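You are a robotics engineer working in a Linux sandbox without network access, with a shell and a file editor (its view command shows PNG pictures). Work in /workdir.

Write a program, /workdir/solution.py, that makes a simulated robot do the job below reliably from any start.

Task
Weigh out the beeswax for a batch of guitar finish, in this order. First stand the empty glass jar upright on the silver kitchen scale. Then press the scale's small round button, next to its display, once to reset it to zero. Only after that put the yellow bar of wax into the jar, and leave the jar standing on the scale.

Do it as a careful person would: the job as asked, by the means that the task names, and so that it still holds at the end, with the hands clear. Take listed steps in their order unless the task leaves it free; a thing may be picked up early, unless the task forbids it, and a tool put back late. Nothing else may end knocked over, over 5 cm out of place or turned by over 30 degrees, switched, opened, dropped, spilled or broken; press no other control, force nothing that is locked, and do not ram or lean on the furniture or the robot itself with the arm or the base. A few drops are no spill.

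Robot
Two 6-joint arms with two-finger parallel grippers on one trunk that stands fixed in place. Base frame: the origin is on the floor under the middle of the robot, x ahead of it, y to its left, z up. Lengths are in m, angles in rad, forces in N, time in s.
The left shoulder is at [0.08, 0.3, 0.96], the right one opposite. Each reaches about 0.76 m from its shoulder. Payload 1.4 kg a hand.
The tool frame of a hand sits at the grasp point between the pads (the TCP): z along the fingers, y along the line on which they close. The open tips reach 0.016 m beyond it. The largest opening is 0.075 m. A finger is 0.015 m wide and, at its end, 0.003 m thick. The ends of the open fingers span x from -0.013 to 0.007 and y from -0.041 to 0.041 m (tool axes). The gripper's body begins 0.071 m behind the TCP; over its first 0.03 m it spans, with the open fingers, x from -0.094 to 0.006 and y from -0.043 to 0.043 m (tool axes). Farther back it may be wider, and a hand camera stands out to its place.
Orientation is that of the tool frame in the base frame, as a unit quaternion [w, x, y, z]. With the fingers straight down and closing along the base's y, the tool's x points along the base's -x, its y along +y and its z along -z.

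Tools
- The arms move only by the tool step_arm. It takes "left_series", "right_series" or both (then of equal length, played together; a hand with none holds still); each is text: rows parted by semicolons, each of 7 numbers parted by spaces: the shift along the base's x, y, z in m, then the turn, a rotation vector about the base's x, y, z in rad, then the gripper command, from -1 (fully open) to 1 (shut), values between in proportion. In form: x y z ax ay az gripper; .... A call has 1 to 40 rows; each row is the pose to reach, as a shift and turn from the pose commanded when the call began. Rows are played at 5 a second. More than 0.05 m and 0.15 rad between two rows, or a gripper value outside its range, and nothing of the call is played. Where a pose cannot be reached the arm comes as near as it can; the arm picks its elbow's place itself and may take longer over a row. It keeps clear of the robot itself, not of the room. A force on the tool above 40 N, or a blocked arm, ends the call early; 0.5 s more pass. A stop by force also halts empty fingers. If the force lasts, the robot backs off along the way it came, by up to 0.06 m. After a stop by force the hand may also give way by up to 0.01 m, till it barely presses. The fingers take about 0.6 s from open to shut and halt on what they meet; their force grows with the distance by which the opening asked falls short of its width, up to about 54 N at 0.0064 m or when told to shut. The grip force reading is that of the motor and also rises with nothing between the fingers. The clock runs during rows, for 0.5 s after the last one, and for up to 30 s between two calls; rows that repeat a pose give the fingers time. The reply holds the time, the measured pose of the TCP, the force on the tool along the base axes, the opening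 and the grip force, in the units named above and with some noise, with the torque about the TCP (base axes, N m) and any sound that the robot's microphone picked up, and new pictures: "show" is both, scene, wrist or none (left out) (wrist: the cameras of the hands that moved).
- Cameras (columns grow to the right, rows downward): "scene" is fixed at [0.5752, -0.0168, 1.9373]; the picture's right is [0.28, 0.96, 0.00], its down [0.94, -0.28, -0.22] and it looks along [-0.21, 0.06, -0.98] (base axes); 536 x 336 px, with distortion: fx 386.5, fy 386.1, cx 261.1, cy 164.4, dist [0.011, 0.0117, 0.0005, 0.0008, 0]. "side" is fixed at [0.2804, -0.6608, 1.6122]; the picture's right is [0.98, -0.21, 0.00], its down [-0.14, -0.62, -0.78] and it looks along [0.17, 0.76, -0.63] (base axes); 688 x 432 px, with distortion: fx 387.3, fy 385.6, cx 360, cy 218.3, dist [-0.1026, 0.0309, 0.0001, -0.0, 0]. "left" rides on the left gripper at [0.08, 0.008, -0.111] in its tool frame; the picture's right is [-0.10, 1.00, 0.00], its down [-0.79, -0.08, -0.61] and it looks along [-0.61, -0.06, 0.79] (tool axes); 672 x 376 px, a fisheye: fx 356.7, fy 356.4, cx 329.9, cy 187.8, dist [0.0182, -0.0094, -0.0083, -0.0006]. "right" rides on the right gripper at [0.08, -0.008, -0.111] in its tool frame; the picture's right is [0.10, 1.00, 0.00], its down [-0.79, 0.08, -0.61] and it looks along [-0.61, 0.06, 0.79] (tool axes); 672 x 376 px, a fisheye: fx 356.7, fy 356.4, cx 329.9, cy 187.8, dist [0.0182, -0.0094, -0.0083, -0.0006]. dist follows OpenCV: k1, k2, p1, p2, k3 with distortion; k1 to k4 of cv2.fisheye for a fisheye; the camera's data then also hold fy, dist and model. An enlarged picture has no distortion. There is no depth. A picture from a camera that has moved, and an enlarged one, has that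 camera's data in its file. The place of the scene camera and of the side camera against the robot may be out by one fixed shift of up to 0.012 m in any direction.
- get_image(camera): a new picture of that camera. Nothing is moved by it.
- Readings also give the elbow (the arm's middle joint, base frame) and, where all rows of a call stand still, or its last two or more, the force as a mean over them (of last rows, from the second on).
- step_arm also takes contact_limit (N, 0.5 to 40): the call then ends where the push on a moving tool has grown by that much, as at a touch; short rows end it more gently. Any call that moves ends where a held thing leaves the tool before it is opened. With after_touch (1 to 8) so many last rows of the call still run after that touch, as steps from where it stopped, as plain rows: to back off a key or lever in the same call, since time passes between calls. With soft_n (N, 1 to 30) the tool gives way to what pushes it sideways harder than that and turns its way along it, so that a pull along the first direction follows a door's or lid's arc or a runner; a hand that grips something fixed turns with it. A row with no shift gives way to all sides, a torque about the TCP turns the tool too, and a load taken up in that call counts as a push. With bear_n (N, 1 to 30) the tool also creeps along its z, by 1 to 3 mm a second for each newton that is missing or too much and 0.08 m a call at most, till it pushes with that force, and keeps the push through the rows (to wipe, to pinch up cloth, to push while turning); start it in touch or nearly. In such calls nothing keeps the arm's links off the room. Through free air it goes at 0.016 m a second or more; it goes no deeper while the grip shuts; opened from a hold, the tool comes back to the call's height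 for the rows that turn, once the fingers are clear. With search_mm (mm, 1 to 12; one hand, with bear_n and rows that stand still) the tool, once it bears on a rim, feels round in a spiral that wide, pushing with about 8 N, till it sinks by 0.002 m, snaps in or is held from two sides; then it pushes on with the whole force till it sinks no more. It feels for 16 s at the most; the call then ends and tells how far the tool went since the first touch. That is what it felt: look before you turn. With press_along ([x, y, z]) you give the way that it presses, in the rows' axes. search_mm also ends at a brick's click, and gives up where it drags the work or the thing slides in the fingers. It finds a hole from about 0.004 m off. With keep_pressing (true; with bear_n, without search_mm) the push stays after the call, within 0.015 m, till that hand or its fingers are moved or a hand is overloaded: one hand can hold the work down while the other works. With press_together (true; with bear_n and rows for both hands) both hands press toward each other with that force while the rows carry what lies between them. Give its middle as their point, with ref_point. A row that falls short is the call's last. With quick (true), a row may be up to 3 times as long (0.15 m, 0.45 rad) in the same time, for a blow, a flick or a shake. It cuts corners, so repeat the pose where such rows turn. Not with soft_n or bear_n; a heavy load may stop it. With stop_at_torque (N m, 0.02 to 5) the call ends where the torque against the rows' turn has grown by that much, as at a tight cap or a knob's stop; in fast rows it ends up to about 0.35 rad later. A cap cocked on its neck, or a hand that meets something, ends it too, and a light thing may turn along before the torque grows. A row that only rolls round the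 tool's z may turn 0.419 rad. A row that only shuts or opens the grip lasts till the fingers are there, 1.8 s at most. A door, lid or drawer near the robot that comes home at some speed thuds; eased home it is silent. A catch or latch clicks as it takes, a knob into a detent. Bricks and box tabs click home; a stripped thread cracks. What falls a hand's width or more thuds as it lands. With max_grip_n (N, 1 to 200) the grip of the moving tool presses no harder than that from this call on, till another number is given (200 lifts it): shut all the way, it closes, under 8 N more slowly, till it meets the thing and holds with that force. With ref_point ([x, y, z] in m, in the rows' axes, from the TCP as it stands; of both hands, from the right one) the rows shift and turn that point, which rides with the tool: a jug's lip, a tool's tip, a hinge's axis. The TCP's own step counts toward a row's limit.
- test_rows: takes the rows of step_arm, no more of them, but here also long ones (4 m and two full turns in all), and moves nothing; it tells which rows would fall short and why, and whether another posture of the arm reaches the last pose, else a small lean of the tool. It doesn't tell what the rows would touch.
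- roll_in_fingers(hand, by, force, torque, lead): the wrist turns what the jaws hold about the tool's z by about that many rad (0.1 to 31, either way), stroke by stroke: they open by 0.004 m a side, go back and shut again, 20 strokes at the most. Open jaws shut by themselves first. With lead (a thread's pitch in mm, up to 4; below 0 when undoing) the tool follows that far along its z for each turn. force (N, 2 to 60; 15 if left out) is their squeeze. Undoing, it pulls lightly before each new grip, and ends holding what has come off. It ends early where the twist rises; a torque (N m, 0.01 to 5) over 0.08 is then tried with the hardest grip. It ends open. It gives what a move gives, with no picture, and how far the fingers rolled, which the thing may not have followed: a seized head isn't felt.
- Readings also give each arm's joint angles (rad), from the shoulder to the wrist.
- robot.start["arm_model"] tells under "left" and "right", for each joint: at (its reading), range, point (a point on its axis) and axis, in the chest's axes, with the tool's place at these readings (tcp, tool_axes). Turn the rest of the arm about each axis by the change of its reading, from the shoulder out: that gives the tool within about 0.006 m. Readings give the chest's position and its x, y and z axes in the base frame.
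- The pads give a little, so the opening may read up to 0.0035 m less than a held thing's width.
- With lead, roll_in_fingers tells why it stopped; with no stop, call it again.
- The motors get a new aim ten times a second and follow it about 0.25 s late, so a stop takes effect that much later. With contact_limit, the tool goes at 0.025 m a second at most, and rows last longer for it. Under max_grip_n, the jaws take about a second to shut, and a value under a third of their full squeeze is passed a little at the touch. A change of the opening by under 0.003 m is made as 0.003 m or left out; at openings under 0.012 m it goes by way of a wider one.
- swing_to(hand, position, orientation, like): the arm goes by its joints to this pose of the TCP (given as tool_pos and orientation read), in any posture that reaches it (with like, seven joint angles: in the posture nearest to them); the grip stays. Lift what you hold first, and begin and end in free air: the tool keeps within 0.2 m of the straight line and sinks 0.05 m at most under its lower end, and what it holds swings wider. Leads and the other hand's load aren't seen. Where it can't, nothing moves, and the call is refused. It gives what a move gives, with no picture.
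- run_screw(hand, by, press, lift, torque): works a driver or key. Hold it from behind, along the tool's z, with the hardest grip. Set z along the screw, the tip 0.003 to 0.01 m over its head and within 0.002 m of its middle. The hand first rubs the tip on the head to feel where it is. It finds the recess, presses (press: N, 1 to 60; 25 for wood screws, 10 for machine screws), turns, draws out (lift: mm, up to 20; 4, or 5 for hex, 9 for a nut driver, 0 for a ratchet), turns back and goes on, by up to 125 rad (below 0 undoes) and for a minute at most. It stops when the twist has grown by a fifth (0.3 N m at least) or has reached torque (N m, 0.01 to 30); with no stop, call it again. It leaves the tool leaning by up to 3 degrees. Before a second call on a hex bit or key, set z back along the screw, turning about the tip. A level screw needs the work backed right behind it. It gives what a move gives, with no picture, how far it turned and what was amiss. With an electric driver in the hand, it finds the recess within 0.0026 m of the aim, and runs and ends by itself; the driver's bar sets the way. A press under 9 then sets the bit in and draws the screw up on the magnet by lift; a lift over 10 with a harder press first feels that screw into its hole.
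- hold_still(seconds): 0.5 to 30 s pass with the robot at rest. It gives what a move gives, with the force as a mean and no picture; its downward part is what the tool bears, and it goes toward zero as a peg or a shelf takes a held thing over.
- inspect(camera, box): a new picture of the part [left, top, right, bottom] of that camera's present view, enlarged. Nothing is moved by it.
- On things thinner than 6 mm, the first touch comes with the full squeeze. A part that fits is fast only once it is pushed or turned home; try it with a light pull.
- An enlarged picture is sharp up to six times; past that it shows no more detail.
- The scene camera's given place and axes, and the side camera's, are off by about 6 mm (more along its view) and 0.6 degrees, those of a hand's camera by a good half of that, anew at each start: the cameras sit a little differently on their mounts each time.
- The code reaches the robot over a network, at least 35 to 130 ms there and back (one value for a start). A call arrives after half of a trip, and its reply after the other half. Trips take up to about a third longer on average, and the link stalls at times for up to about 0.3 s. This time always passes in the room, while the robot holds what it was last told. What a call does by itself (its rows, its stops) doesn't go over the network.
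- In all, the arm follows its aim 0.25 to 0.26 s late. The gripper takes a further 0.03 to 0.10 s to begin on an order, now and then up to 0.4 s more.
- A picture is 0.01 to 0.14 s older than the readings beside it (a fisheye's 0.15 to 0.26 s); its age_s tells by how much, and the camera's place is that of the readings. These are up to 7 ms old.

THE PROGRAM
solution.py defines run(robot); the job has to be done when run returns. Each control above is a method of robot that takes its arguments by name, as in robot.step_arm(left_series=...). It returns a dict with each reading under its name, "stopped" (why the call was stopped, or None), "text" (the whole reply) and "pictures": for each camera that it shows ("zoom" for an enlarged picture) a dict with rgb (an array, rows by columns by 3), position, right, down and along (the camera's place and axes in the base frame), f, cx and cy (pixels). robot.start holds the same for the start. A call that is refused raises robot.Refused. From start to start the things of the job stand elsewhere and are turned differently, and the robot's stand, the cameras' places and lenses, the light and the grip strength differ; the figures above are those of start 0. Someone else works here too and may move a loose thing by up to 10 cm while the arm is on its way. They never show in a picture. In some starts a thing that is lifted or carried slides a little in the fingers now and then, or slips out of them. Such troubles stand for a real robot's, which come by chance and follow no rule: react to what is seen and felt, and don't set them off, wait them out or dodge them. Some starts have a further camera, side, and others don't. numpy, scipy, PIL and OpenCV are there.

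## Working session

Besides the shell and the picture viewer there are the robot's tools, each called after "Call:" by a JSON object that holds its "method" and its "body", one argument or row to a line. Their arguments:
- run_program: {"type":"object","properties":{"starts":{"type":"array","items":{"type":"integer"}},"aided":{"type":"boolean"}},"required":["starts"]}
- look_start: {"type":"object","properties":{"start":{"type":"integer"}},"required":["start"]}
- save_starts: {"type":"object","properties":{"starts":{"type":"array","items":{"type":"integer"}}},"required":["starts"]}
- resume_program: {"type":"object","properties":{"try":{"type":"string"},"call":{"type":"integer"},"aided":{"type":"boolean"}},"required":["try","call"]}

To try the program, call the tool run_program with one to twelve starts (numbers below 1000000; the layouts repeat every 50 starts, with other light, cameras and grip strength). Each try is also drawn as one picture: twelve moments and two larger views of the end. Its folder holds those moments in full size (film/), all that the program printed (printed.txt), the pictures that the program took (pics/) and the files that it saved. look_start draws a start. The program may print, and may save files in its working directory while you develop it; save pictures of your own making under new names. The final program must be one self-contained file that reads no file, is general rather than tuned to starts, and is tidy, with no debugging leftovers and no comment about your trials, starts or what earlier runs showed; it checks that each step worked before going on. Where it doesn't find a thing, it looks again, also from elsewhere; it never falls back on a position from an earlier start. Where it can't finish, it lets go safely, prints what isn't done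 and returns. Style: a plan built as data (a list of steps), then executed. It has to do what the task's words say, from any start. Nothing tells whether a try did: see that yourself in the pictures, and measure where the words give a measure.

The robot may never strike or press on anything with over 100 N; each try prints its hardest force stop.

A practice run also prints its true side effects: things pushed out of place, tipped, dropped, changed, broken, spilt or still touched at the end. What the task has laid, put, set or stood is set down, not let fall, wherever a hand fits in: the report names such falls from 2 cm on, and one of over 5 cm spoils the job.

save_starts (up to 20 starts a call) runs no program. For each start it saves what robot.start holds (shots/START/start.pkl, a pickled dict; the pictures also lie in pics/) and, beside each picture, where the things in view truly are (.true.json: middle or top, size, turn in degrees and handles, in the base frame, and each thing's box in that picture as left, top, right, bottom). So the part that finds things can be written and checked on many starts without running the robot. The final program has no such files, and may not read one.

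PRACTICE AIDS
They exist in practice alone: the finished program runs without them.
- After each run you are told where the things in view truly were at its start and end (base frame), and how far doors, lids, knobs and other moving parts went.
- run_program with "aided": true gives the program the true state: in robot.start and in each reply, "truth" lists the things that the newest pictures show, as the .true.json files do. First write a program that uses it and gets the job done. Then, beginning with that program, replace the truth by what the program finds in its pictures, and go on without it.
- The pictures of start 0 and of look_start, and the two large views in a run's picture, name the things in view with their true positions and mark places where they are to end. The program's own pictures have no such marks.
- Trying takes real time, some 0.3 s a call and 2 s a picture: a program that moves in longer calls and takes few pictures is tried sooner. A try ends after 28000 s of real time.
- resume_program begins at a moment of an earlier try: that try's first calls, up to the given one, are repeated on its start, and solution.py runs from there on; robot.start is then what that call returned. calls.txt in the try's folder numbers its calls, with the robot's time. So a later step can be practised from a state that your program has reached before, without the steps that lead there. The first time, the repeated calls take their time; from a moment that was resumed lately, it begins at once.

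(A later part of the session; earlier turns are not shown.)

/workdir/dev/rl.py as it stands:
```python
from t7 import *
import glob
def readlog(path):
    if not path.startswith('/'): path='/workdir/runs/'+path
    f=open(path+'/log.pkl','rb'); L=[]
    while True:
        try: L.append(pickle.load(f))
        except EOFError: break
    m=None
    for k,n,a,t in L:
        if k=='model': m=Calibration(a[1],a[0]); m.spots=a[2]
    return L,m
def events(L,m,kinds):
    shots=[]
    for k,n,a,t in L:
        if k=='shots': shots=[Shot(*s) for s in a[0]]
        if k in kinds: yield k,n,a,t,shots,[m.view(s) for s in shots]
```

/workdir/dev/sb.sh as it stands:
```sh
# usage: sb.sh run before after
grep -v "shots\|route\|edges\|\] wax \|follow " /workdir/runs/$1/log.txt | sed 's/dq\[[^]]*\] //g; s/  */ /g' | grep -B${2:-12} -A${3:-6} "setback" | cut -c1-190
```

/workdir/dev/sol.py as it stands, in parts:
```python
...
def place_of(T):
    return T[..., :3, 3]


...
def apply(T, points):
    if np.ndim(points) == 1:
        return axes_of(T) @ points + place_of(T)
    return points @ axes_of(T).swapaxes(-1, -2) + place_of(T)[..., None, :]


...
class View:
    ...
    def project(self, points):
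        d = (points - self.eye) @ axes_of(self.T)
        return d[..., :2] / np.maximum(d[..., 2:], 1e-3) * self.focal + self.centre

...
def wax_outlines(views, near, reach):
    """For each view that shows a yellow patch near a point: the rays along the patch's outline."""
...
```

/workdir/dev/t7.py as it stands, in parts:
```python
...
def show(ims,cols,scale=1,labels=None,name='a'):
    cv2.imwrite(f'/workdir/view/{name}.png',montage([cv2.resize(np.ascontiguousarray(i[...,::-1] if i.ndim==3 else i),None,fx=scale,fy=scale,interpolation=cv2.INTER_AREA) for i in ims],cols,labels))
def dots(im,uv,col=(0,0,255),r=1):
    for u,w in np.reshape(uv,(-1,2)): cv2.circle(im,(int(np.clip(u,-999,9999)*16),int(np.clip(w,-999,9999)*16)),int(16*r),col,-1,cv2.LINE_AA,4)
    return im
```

```bash
cd /workdir; grep -B8 -A1 setback runs/013_start22/log.txt | sed 's/dq\[[^]]*\] //g; s/  */ /g' | cut -c1-150; echo; sh dev/sb.sh 013_start26 5 9 | cut -c1-170; echo; grep "\] step\|\] carry\|\] goal\|\] held" runs/013_start23/log.txt | sed 's/  */ /g' | cut -c1-150
```

```text
[149] edges [ 0.551 0.075 -0.035] [0.2199999988079071, 0.4399999976158142, 0.17000000178813934, 0.4000000059604645]
[149] spot scale 0.015 NO at [551.5 74.5 918. ] moved [0.2 1.8 0. 0. 0. 0. ] up 0.0 | err [-0.5 1.5 9. ] tilt 0 foot [0.9, 0.918]
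[153] shots scene right left side
[153] edges [ 0.551 0.075 -0.037] [0.23000000417232513, 0.49000000953674316, 0.20999999344348907, 0.44999998807907104]
[153] spot scale 0.12 ok at [551.2 74.5 918. ] moved [ 0. 1.8 0. 0. 0. -0.1] up 0.0 | err [-0.8 1.5 9. ] tilt 0 foot [0.9, 0.918]
[157] shots scene right left side
[157] edges [ 0.551 0.075 -0.038] [0.23000000417232513, 0.44999998807907104, 0.17000000178813934, 0.4000000059604645]
[157] spot scale 0.015 NO at [551.2 74.5 918. ] moved [ 0. 0. 0. 0. 0. -0.] up 0.0 | err [-0.8 1.5 9. ] tilt 0 foot [0.9, 0.918]
[157] setback the scale isn't where it was
[157] step stand the jar on the scale

[113] settle [-0. 0.1 0.4 0.1 -0.2 -0. ]
[114] call t=94.9 l n4 [591.5 217.5 990.8] F[ 6.3 -0.8 1.7] w6.1 g39.6 {'max_grip_n': 35} 
[115] call t=96.9 l n7 [ 583. 218.2 1014.3] F[-11.4 2. -7.1] w6.1 g39.1 
[115] settle [ 8. -0.7 13. -0.2 -2.1 0. ]
[116] call t=98.1 l n2 [ 590.7 217.4 1031. ] F[-2.1 1.3 -0.9] w0.0 g0.0 stopped in row 2 (left hand): the held thing left the tool; the commanded pose is now the measured
[116] setback a move ended early (stopped in row 2 (left hand): the held thing left the tool; the commanded pose is now the measured one)
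[117] call t=99.7 l n4 [ 589.7 218.2 1030.5] F[-0.4 0.1 -0.2] w17.9 g0.2 {'max_grip_n': 35} 
[118] call t=101.8 l n7 [ 589.9 219. 1069.3] F[-12.4 2. -7.9] w17.9 g0.0 
[119] call t=104.3 l n10 [ 263.2 285.5 1158.2] F[-1.9 -3.2 -5.7] w17.9 g0.1 
[119] settle [-2.5 -0.8 -1.7 -0. -0. -0.4]
[120] call t=105.3 l n2 [ 263. 285.5 1158.3] F[-0.2 -2.4 -3.3] w17.9 g0.0 
[124] spot scale 0.015 ok at [565.5 -13. 918. ] moved [-0.8 0. 0. 0. 0. 0.1] up 0.0 | err [ 3.5 -5. 9. ] tilt 0 foot [0.9, 0.918]
[128] spot jar 0.015 ok at [595.7 222.3 955. ] moved [ -6.2 -23.5 -39.1 0.1 0.2 -0.3] up 0.0 | err [ 4.7 -4.7 0. ] tilt 0 foot [0.9, 1.01]
[131] spot wax 0.015 ok at [ 403. -211.4 912.5] moved [-0.3 -0.1 -0. 0. 0. -0.1] up 0.0 | err [ 2. -4.4 0.5] tilt 0 foot [0.9, 0.925]
[135] inside []

[0] step calibrate the arms and cameras
[59] step find the scale, the jar and the wax
[101] step stand the jar on the scale
[101] carry right cost 4.9 w 0.006
[126] held jar ok at [552.2 95.4 970.1] moved [ 3.4 -0.6 2.1 -1.2 -1.3 0. ] up 1.8 | err [1.2 0.4 1.1] tilt 1 foot [0.913, 1.025]
[126] goal [607.3 -56.5 918. ] (4.8, 0.0)
[136] held jar ok at [606.5 -54.7 990.4] moved [ 1. 1. -1. 0.9 -0.3 0. ] up 1.3 | err [1.5 0.3 0.4] tilt 1 foot [0.934, 1.046]
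[136] goal [607.3 -57.1 918. ] (4.1, 0.0)
[148] held jar ok at [607.3 -59. 974. ] moved [ 0.5 0. -0. -0. -0. 0. ] up 0.3 | err [1.3 1. 1. ] tilt 0 foot [0.918, 1.028]
[168] step zero the scale
[216] step stand the jar on the scale
[216] carry right cost 5.5 w 0.006
[243] held jar ok at [667.7 -28.2 983.4] moved [ 1.9 1.9 -1.8 -0.2 -0.6 -0. ] up 1.7 | err [1.7 0.8 0.4] tilt 1 foot [0.927, 1.04]
[243] goal [607.3 -56.8 918. ] (4.4, 0.0)
[257] held jar ok at [607.5 -59.5 984. ] moved [ 0.5 -0.5 0.5 -0. -0.3 -0. ] up 0.2 | err [ 1.5 0.5 -0. ] tilt 1 foot [0.928, 1.039]
[257] goal [607. -57. 918.] (3.9, 0.0)
[265] held jar ok at [606.8 -56.6 974.2] moved [-0. -0.5 1. 0.3 0.3 -0. ] up 0.5 | err [1.8 0.4 0.2] tilt 0 foot [0.919, 1.029]
[289] step stand the wax on end
[289] carry right cost 2.8 w 0.045
[317] held wax ok at [ 633.5 -233.8 942.4] moved [-0.5 -0.9 -1.1 -1.5 1.5 -0.3] up 2.6 | err [1.5 0.2 0.4] tilt 1 foot [0.929, 0.955]
[317] goal [ 600. -275. 935.] (2.2, 0.0)
[325] held wax ok at [ 601. -275.3 962.8] moved [ 0.3 -0.1 -0.3 -0. -0.5 -0.4] up 1.8 | err [ 2. -0.3 0.8] tilt 87 foot [0.926, 0.998]
[325] goal [ 600. -275. 935.] (1.4, 0.0)
[337] held wax ok at [ 599. -274.6 936.7] moved [-0.4 0.4 -0.4 0.9 0.8 0.1] up 0.8 | err [ 2. -0.6 0.7] tilt 88 foot [0.9, 0.972]
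[361] step lower the wax into the jar
[361] carry right cost 9.1 w 0.025
[382] held wax ok at [ 597.1 -272.2 974. ] moved [ 0.6 -0.8 0. -1.1 0.2 0.4] up 1.1 | err [ 1.1 0.8 -0. ] tilt 91 foot [0.938, 1.009]
[382] goal [608.5 -54.7 984. ] (8.4, 0.0)
[393] held wax ok at [ 600.8 -57.2 1084.2] moved [ 0.1 0.5 -0. 0. -1.1 0.6] up 9.6 | err [1.8 0.8 0.2] tilt 91 foot [1.045, 1.122]
[393] goal [609.4 -55. 984. ] (8.3, 0.0)
[413] held wax ok at [608.6 -55. 985.2] moved [-0.5 0.5 0.8 -0.2 0.3 1.8] up 0.4 | err [1.6 0. 1.2] tilt 90 foot [0.949, 1.02]
```

```bash
cd /workdir; grep "^\[1\(1[5-9]\|2[0-9]\|3[0-2]\)\]" runs/013_start23/log.txt | grep -v "shots\|edges" | sed 's/  */ /g' | cut -c1-150; cd dev; for r in 013_start23 013_start18 013_start20 012_start28; do echo $r; cat > r7.py <<'F'
from rl import *
L,m=readlog(sys.argv[1]); last={}; hands={}
for k,n,a,t in L:
    if k=='call': hands={h:(np.array(a[0][h+'_tool_pos'])*1000).round() for h in SIDE}
    for name,v in t.items():
        if 'centre' not in v: continue
        c=np.array(v['centre'])
        if name in last and norm((c-last[name])[:2])>0.01 and abs(c[2]-last[name][2])<.0015 and round(v['foot_top_z'][0],3) in (.9,.918): print(n,k,name,last[name]*1000,c*1000,'hands',prev,'->',hands)
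        last[name]=c
    prev=hands
F
python3 r7.py $r | sed 's/array//g'; done
```

```text
[115] call t=105.9 r n4 [ 562.9 65.1 1011. ] dq[-1.9 -9.8 5.4 -6.7 -0.2 -3.1] F[1.6 1.2 1.8] w6.7 g44.1 {'max_grip_n': 35} 
[116] call t=108.1 r n7 [ 557.7 61.6 1027.2] dq[-0.6 10.9 5.9 30.4 -2.2 -1.9] F[-6.3 -5.6 -4.8] w6.5 g42.8 
[116] settle [ 4.1 3.1 19.6 2. -2.6 0. ]
[117] call t=109.5 r n3 [ 559.5 62.5 1033.3] dq[-1. 13.5 14.2 35. -2.1 -0.1] F[-4.3 -4.2 -5.1] w6.5 g42.6 
[117] settle [ 2.5 1.9 13.5 1.3 -1.7 0. ]
[118] call t=110.5 r n1 [ 562.8 63.6 1025.3] dq[-2.3 31. 7.3 37.4 -0.8 -2.7] F[ 2.5 2.8 -2. ] w6.5 g43.0 
[118] settle [-0. -0.3 21.6 1.1 -1.5 -0. ]
[119] call t=111.4 r n1 [ 563. 64.4 1025.4] dq[-1.1 35.2 0.1 38.8 -0.6 -4.9] F[7.4 6.2 1.4] w6.5 g42.7 
[119] settle [-0.3 -1. 21.6 0.9 -1.4 -0.2]
[120] call t=112.4 r n1 [ 563. 64.4 1025.4] dq[-0.7 39.5 -7.6 42. -1.5 -5.6] F[6.9 5.3 0.4] w6.5 g42.5 
[120] settle [-0.3 -1. 21.6 0.9 -1.4 -0.2]
[121] call t=113.5 r n1 [ 561.6 62.5 1024.5] dq[-0.7 21.1 29.7 23.5 -0.3 -5.6] F[11.4 9.4 2.8] w6.5 g42.3 
[121] settle [ 1.3 0.7 22.4 1. -1.4 -0. ]
[122] call t=114.5 r n1 [ 561.9 63.1 1025.4] dq[-0.4 15.6 37.6 18.7 -2.3 -7.3] F[-9.5 -6.8 -6.7] w6.5 g42.8 
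[126] follow jar [ 0.003 -0.001 0.002 -0.021 -0.023] 0.3339107
[126] held jar ok at [552.2 95.4 970.1] moved [ 3.4 -0.6 2.1 -1.2 -1.3 0. ] up 1.8 | err [1.2 0.4 1.1] tilt 1 foot [0.913, 1.025]
[126] goal [607.3 -56.5 918. ] (4.8, 0.0)
[126] route [ 0.912 0.838 14. 14. 14. 14. 14. 14. ]
[127] call t=120.0 r n11 [ 616.8 -87.7 1027.9] dq[ 3.4 12. 29.6 14.1 8.8 -4.5] F[-4.3 -1.9 -4.6] w6.5 g42.4 
[127] settle [ 1.9 -3. 15.4 -0.4 -1. 0.2]
[128] call t=121.2 r n2 [ 617.4 -89.6 1043.4] dq[ 2.6 5.6 19.5 23.4 4.7 -4.1] F[-13.3 -4.1 -8.4] w6.3 g41.5 
[128] settle [ 1.4 -1.3 -0.1 -0.5 -0.1 -0.1]
[132] spot scale 0.015 ok at [621.3 -50. 918. ] moved [ 0. -0.5 0. 0. 0. 0.4] up 0.0 | err [1.3 0. 9. ] tilt 0 foot [0.9, 0.918]
013_start23
187 call brush jar [606. -60. 973.] [668. -34. 973.] hands {'left': ([ 262.,  280., 1173.]), 'right': ([ 526., -106., 1080.])} -> {'left': ([ 262.,  280., 1173.]), 'right': ([ 263., -278., 1163.])}
013_start18
106 call brush jar [492. 261. 955.] [485. 213. 955.] hands {'left': ([ 485.,  230., 1086.]), 'right': ([ 265., -279., 1174.])} -> {'left': ([ 490.,  228., 1034.]), 'right': ([ 265., -279., 1174.])}
107 call brush jar [485. 213. 955.] [477. 166. 955.] hands {'left': ([ 490.,  228., 1034.]), 'right': ([ 265., -279., 1174.])} -> {'left': ([ 486.,  229., 1033.]), 'right': ([ 265., -279., 1174.])}
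013_start20
213 call beeswax bar [ 456. -274.  912.] [ 471. -219.  912.] hands {'left': ([ 261.,  282., 1181.]), 'right': ([ 450., -261., 1014.])} -> {'left': ([ 261.,  282., 1181.]), 'right': ([ 452., -261.,  966.])}
217 shots beeswax bar [ 471. -219.  912.] [ 480. -189.  912.] hands {'left': ([ 261.,  282., 1181.]), 'right': ([ 452., -261.,  966.])} -> {'left': ([ 261.,  282., 1181.]), 'right': ([ 452., -261.,  966.])}
012_start28
229 call beeswax bar [ 648. -286.  912.] [ 601. -253.  912.] hands {'left': ([ 264.,  279., 1170.]), 'right': ([ 637., -283., 1025.])} -> {'left': ([ 264.,  279., 1170.]), 'right': ([ 637., -282.,  958.])}
230 call beeswax bar [ 601. -253.  912.] [ 571. -232.  912.] hands {'left': ([ 264.,  279., 1170.]), 'right': ([ 637., -282.,  958.])} -> {'left': ([ 264.,  279., 1170.]), 'right': ([ 638., -284.,  968.])}
```

```bash
cd /workdir/dev; cat > st1.py <<'F'
import re,glob,sys,numpy as np
from collections import defaultdict
S=defaultdict(list)
for p in sorted(sum((glob.glob(f'/workdir/runs/{a}*/log.txt') for a in sys.argv[1:]),[])):
    last=None
    for l in open(p):
        m=re.match(r'\[(\d+)\] edges .*\] \[(.*)\]',l)
        if m: last=[float(x) for x in m[2].split(',')]
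        m=re.match(r'\[(\d+)\] wax .*\] (\S+) (\S+) (\d)',l)
        if m: last=[float(m[3])]
        m=re.match(r'\[(\d+)\] follow wax .*\] (\S+) (\S+) (\d)',l)
        if m: last=[float(m[3])]
        m=re.match(r'\[(\d+)\] follow jar .*\] (\S+)',l)
        if m: last=[float(m[2])]
        m=re.match(r'\[(\d+)\] (spot|held) (\w+) (\S*) *(ok|NO).*err \[([^\]]*)\]',l)
        if m and last:
            e=np.array([float(x) for x in m[6].split()]); good=np.linalg.norm(e[:2])<9 and abs(e[2]-(9 if m[3]=='scale' else 0))<6
            S[m[2],m[3],m[4],bool(good)].append((round(max(last),2),p.split('/')[3]+':'+m[1])); last=None
for k in sorted(S):
    v=sorted(S[k]); print(k,len(v),'median',v[len(v)//2][0],v[:4] if k[3] else v[-4:])
F
python3 st1.py 010 012 013
```

```text
('held', 'jar', '', True) 91 median 0.3 [(0.21, '013_start20:144'), (0.21, '013_start22:171'), (0.22, '012_start21:136'), (0.22, '012_start7:186')]
('held', 'wax', '', False) 1 median 0.81 [(0.81, '013_start22:259')]
('held', 'wax', '', True) 184 median 0.86 [(0.49, '012_start10:309'), (0.6, '010_start3:246'), (0.61, '010_start1:355'), (0.62, '012_start4:235')]
('spot', 'jar', '0.015', False) 3 median 0.12 [(0.1, '013_start18:111'), (0.12, '012_start21:209'), (0.13, '013_start23:196')]
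('spot', 'jar', '0.015', True) 322 median 0.55 [(0.31, '013_start26:147'), (0.31, '013_start29:297'), (0.34, '010_start9:320'), (0.35, '013_start27:335')]
('spot', 'jar', '0.12', True) 3 median 0.46 [(0.37, '012_start21:213'), (0.46, '013_start23:200'), (0.48, '013_start18:115')]
('spot', 'jar', '0.22', True) 27 median 0.52 [(0.42, '010_start1:73'), (0.44, '010_start3:72'), (0.44, '013_start29:73'), (0.46, '012_start10:73')]
('spot', 'scale', '0.015', True) 241 median 0.64 [(0.38, '012_start28:159'), (0.43, '010_start14:144'), (0.44, '013_start22:149'), (0.45, '010_start14:69')]
('spot', 'scale', '0.12', True) 4 median 0.5 [(0.26, '012_start28:162'), (0.49, '013_start22:153'), (0.5, '012_start7:178'), (0.63, '010_start14:147')]
('spot', 'scale', '0.22', False) 1 median 0.25 [(0.25, '013_start22:69')]
('spot', 'scale', '0.22', True) 29 median 0.65 [(0.39, '013_start22:65'), (0.39, '013_start22:73'), (0.46, '010_start14:65'), (0.55, '012_start7:65')]
('spot', 'wax', '0.015', False) 1 median 0.62 [(0.62, '013_start20:217')]
('spot', 'wax', '0.015', True) 283 median 1.0 [(0.72, '012_start28:336'), (0.74, '012_start21:382'), (0.74, '013_start27:339'), (0.75, '010_start9:219')]
('spot', 'wax', '0.12', True) 4 median 0.76 [(0.72, '013_start27:343'), (0.75, '013_start22:376'), (0.76, '013_start20:372'), (1.0, '013_start20:221')]
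('spot', 'wax', '0.22', True) 27 median 1.0 [(0.84, '012_start7:81'), (0.89, '013_start26:80'), (0.91, '010_start3:80'), (0.95, '013_start24:80')]
```

```bash
cd /workdir/dev; cat r4.py; grep "^\[\(65\|69\|73\|79\|259\)\]" ../runs/013_start22/log.txt | cut -c1-200; python3 r4.py 013_start22 65 157
```

```text
from rl import *
L,m=readlog(sys.argv[1]); ims=[]
for k,n,a,t,shots,views in events(L,m,['spot']):
    if n in map(int,sys.argv[2:]):
        T=a[3]
        for s,v in zip(shots,views):
            im=np.uint8(v.rgb); print(s.camera,{k:v for k,v in s.picture.items() if k!='rgb'},im.shape)
            if a[0]=='scale': P=np.vstack([rectangle(SCALE_HALF,.02,12)[0],rectangle(DISPLAY_HALF,0,6)[0]+DISPLAY_AT,ring(.009,12)[0]+BUTTON_AT])
            elif a[0]=='jar': P=np.vstack([ring(JAR_RADIUS,36)[0]+z*UP for z in (0,JAR_HEIGHT)])
            else: P=THINGS['wax'].surface
            dots(im,v.project(apply(T,P)),r=1.5); ims.append(cv2.resize(im,None,fx=400/max(im.shape),fy=400/max(im.shape),interpolation=cv2.INTER_AREA))
show(ims,4)
[65] shots scene right left side
[65] edges [0.552 0.074 3.107] [0.38999998569488525, 0.3700000047683716, 0.3799999952316284, 0.3400000035762787]
[65] spot scale 0.22 NO at [552.5  74.2 918. ] moved [  2.5  74.2  18.    0.    0.  178.1] up 0.0 | err [0.5 1.2 9. ] tilt 0 foot [0.9, 0.918]
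[69] shots scene right left side
[69] edges [ 0.497 -0.1   -0.022] [0.09000000357627869, 0.25, 0.12999999523162842, 0.11999999731779099]
[69] spot scale 0.22 NO at [ 497.2 -100.5  918. ] moved [-52.8 149.5  18.    0.    0.   -1.3] up 0.0 | err [ -54.8 -173.5    9. ] tilt 0 foot [0.9, 0.918]
[73] shots scene right left side
[73] edges [ 0.552  0.074 -3.175] [0.3700000047683716, 0.36000001430511475, 0.38999998569488525, 0.33000001311302185]
[73] spot scale 0.22 NO at [552.5  74.  918. ] moved [   2.5 -176.    18.     0.     0.   178.1] up 0.0 | err [0.5 1.  9. ] tilt 0 foot [0.9, 0.918]
[79] shots scene right left side
[79] edges [ 0.551  0.074 -0.03 ] [0.5600000023841858, 0.4399999976158142, 0.6299999952316284, 0.44999998807907104]
[79] spot scale 0.22 ok at [551.  74. 918.] moved [ 1.  74.  18.   0.   0.  -1.7] up 0.0 | err [-1.  1.  9.] tilt 0 foot [0.9, 0.918]
[259] shots scene right left side
[259] follow wax [ 0.001 -0.     0.008  0.256  0.234 -0.018] 211.763 0.812 3
[259] held wax  ok at [ 480.2 -195.9  950.1] moved [ 0.8 -0.3  7.9 14.7 13.4 -1. ] up 20.1 | err [0.2 0.1 6.1] tilt 1 foot [0.931, 0.957]
[259] goal [ 525. -200.  935.] (2.1, 0.0)
[259] route [ 14.    -11.522   9.256  14.     14.     14.     14.     14.   ]
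scene {'position': array([0.4, 0.2, 2. ]), 'right': array([-0.9, -0.4,  0. ]), 'down': array([-0.4,  0.9, -0.1]), 'along': array([ 0. , -0.1, -1. ]), 'f': 519.0, 'cx': 307.5, 'cy': 205.8, 'age_s': 0.084} (332, 536, 3)
right {'position': array([ 0.1, -0.3,  1.2]), 'right': array([-0.4,  0.9, -0. ]), 'down': array([0.1, 0.1, 1. ]), 'along': array([ 0.9,  0.4, -0.1]), 'f': 448.6, 'cx': 138.9, 'cy': 466.0, 'age_s': 0.252} (672, 672, 3)
left {'position': array([0.1, 0.3, 1.2]), 'right': array([0.4, 0.9, 0.1]), 'down': array([ 0. , -0.1,  1. ]), 'along': array([ 0.9, -0.4, -0.1]), 'f': 444.1, 'cx': 536.8, 'cy': 458.3, 'age_s': 0.167} (672, 672, 3)
side {'position': array([ 0.1, -0.4,  1.8]), 'right': array([ 0.8, -0.5,  0. ]), 'down': array([-0.4, -0.7, -0.6]), 'along': array([ 0.3,  0.5, -0.8]), 'f': 625.4, 'cx': 265.5, 'cy': 165.4, 'age_s': 0.09} (433, 688, 3)
scene {'position': array([0.4, 0.2, 2. ]), 'right': array([-0.9, -0.4,  0. ]), 'down': array([-0.4,  0.9, -0.1]), 'along': array([ 0. , -0.1, -1. ]), 'f': 1146.6, 'cx': 387.5, 'cy': 184.4, 'age_s': 0.096} (332, 536, 3)
right {'position': array([ 0.1, -0.3,  1.2]), 'right': array([-0.4,  0.9, -0. ]), 'down': array([0.1, 0.1, 1. ]), 'along': array([ 0.9,  0.4, -0.1]), 'f': 1048.2, 'cx': -124.7, 'cy': 726.9, 'age_s': 0.251} (672, 672, 3)
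left {'position': array([0.4, 0.1, 1.1]), 'right': array([-0.3,  1. ,  0. ]), 'down': array([0.2, 0.1, 1. ]), 'along': array([ 0.9,  0.3, -0.2]), 'f': 395.2, 'cx': 480.6, 'cy': 469.4, 'age_s': 0.165} (672, 672, 3)
side {'position': array([ 0.1, -0.4,  1.8]), 'right': array([ 0.8, -0.5,  0. ]), 'down': array([-0.4, -0.7, -0.6]), 'along': array([ 0.3,  0.5, -0.8]), 'f': 1478.5, 'cx': 225.2, 'cy': 188.0, 'age_s': 0.088} (433, 688, 3)
```

View /workdir/view/a.png

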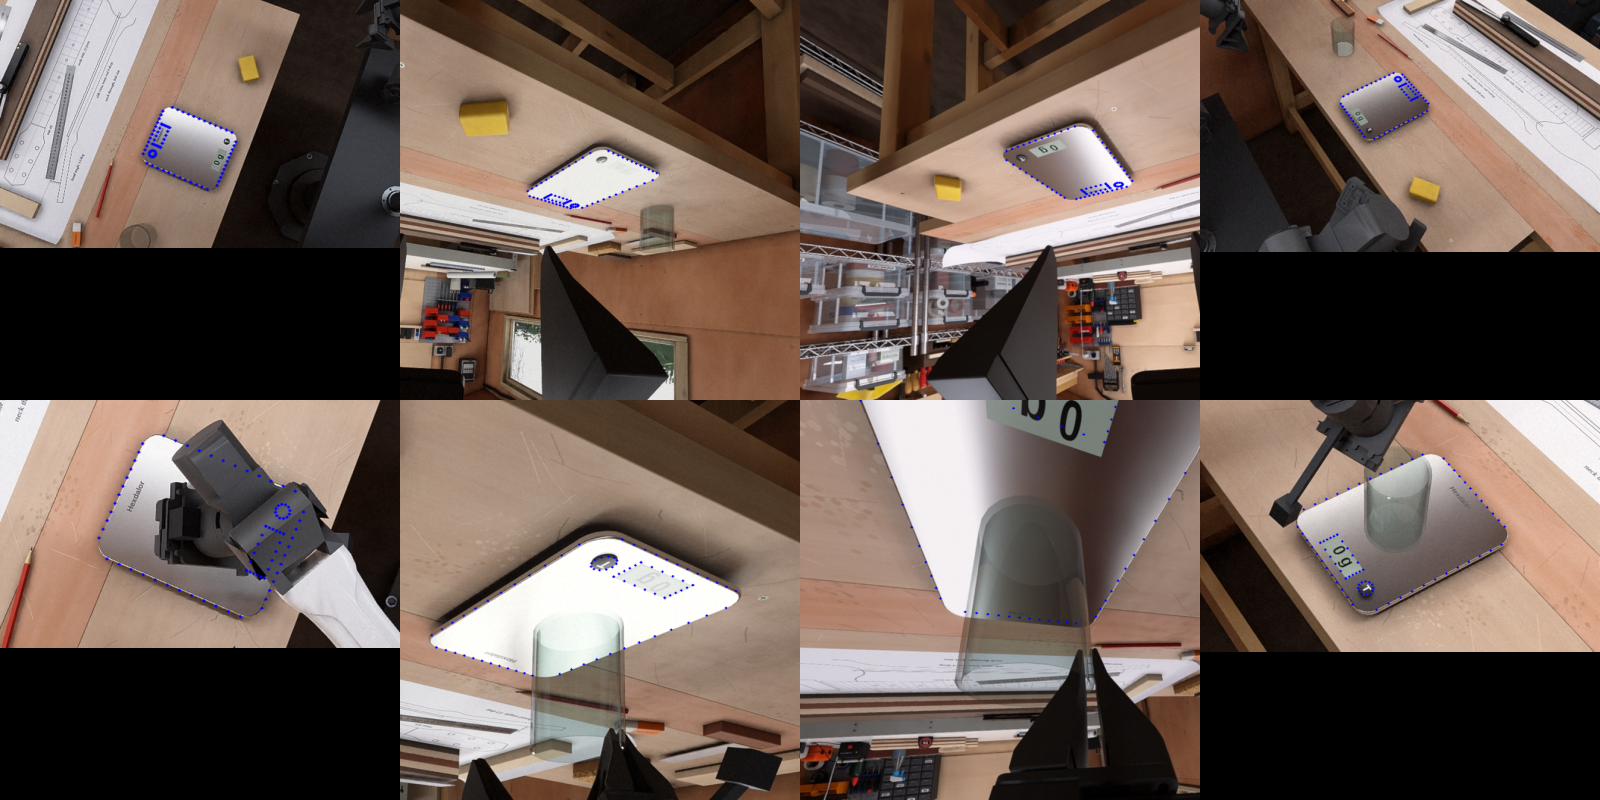

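```bash
cd /workdir/dev; cat > r9.py <<'F'
from rl import *
ims=[]
for arg in sys.argv[1:]:
  run,N=arg.split(':'); L,m=readlog(run)
  for k,n,a,t,shots,views in events(L,m,['spot','held']):
    if n==int(N):
        T=a[3]
        for s,v in zip(shots,views):
            im=np.uint8(v.rgb)
            dots(im,v.project(apply(T,THINGS['wax'].surface)),r=1.5)
            for eye,rays in wax_outlines([v],place_of(a[1]),0 if k=='held' else a[2]):
                for p in v.project(eye+rays): cv2.circle(im,tuple(int(x) for x in p),2,(255,0,0),-1)
            ims.append(cv2.resize(im,None,fx=350/max(im.shape),fy=350/max(im.shape),interpolation=cv2.INTER_AREA))
        while len(ims)%4: ims.append(np.zeros((10,10,3),np.uint8))
  del L
show(ims,4)
F
python3 r9.py 013_start22:259 012_start10:309 012_start28:336 012_start21:382
```

```text
(no output)
```

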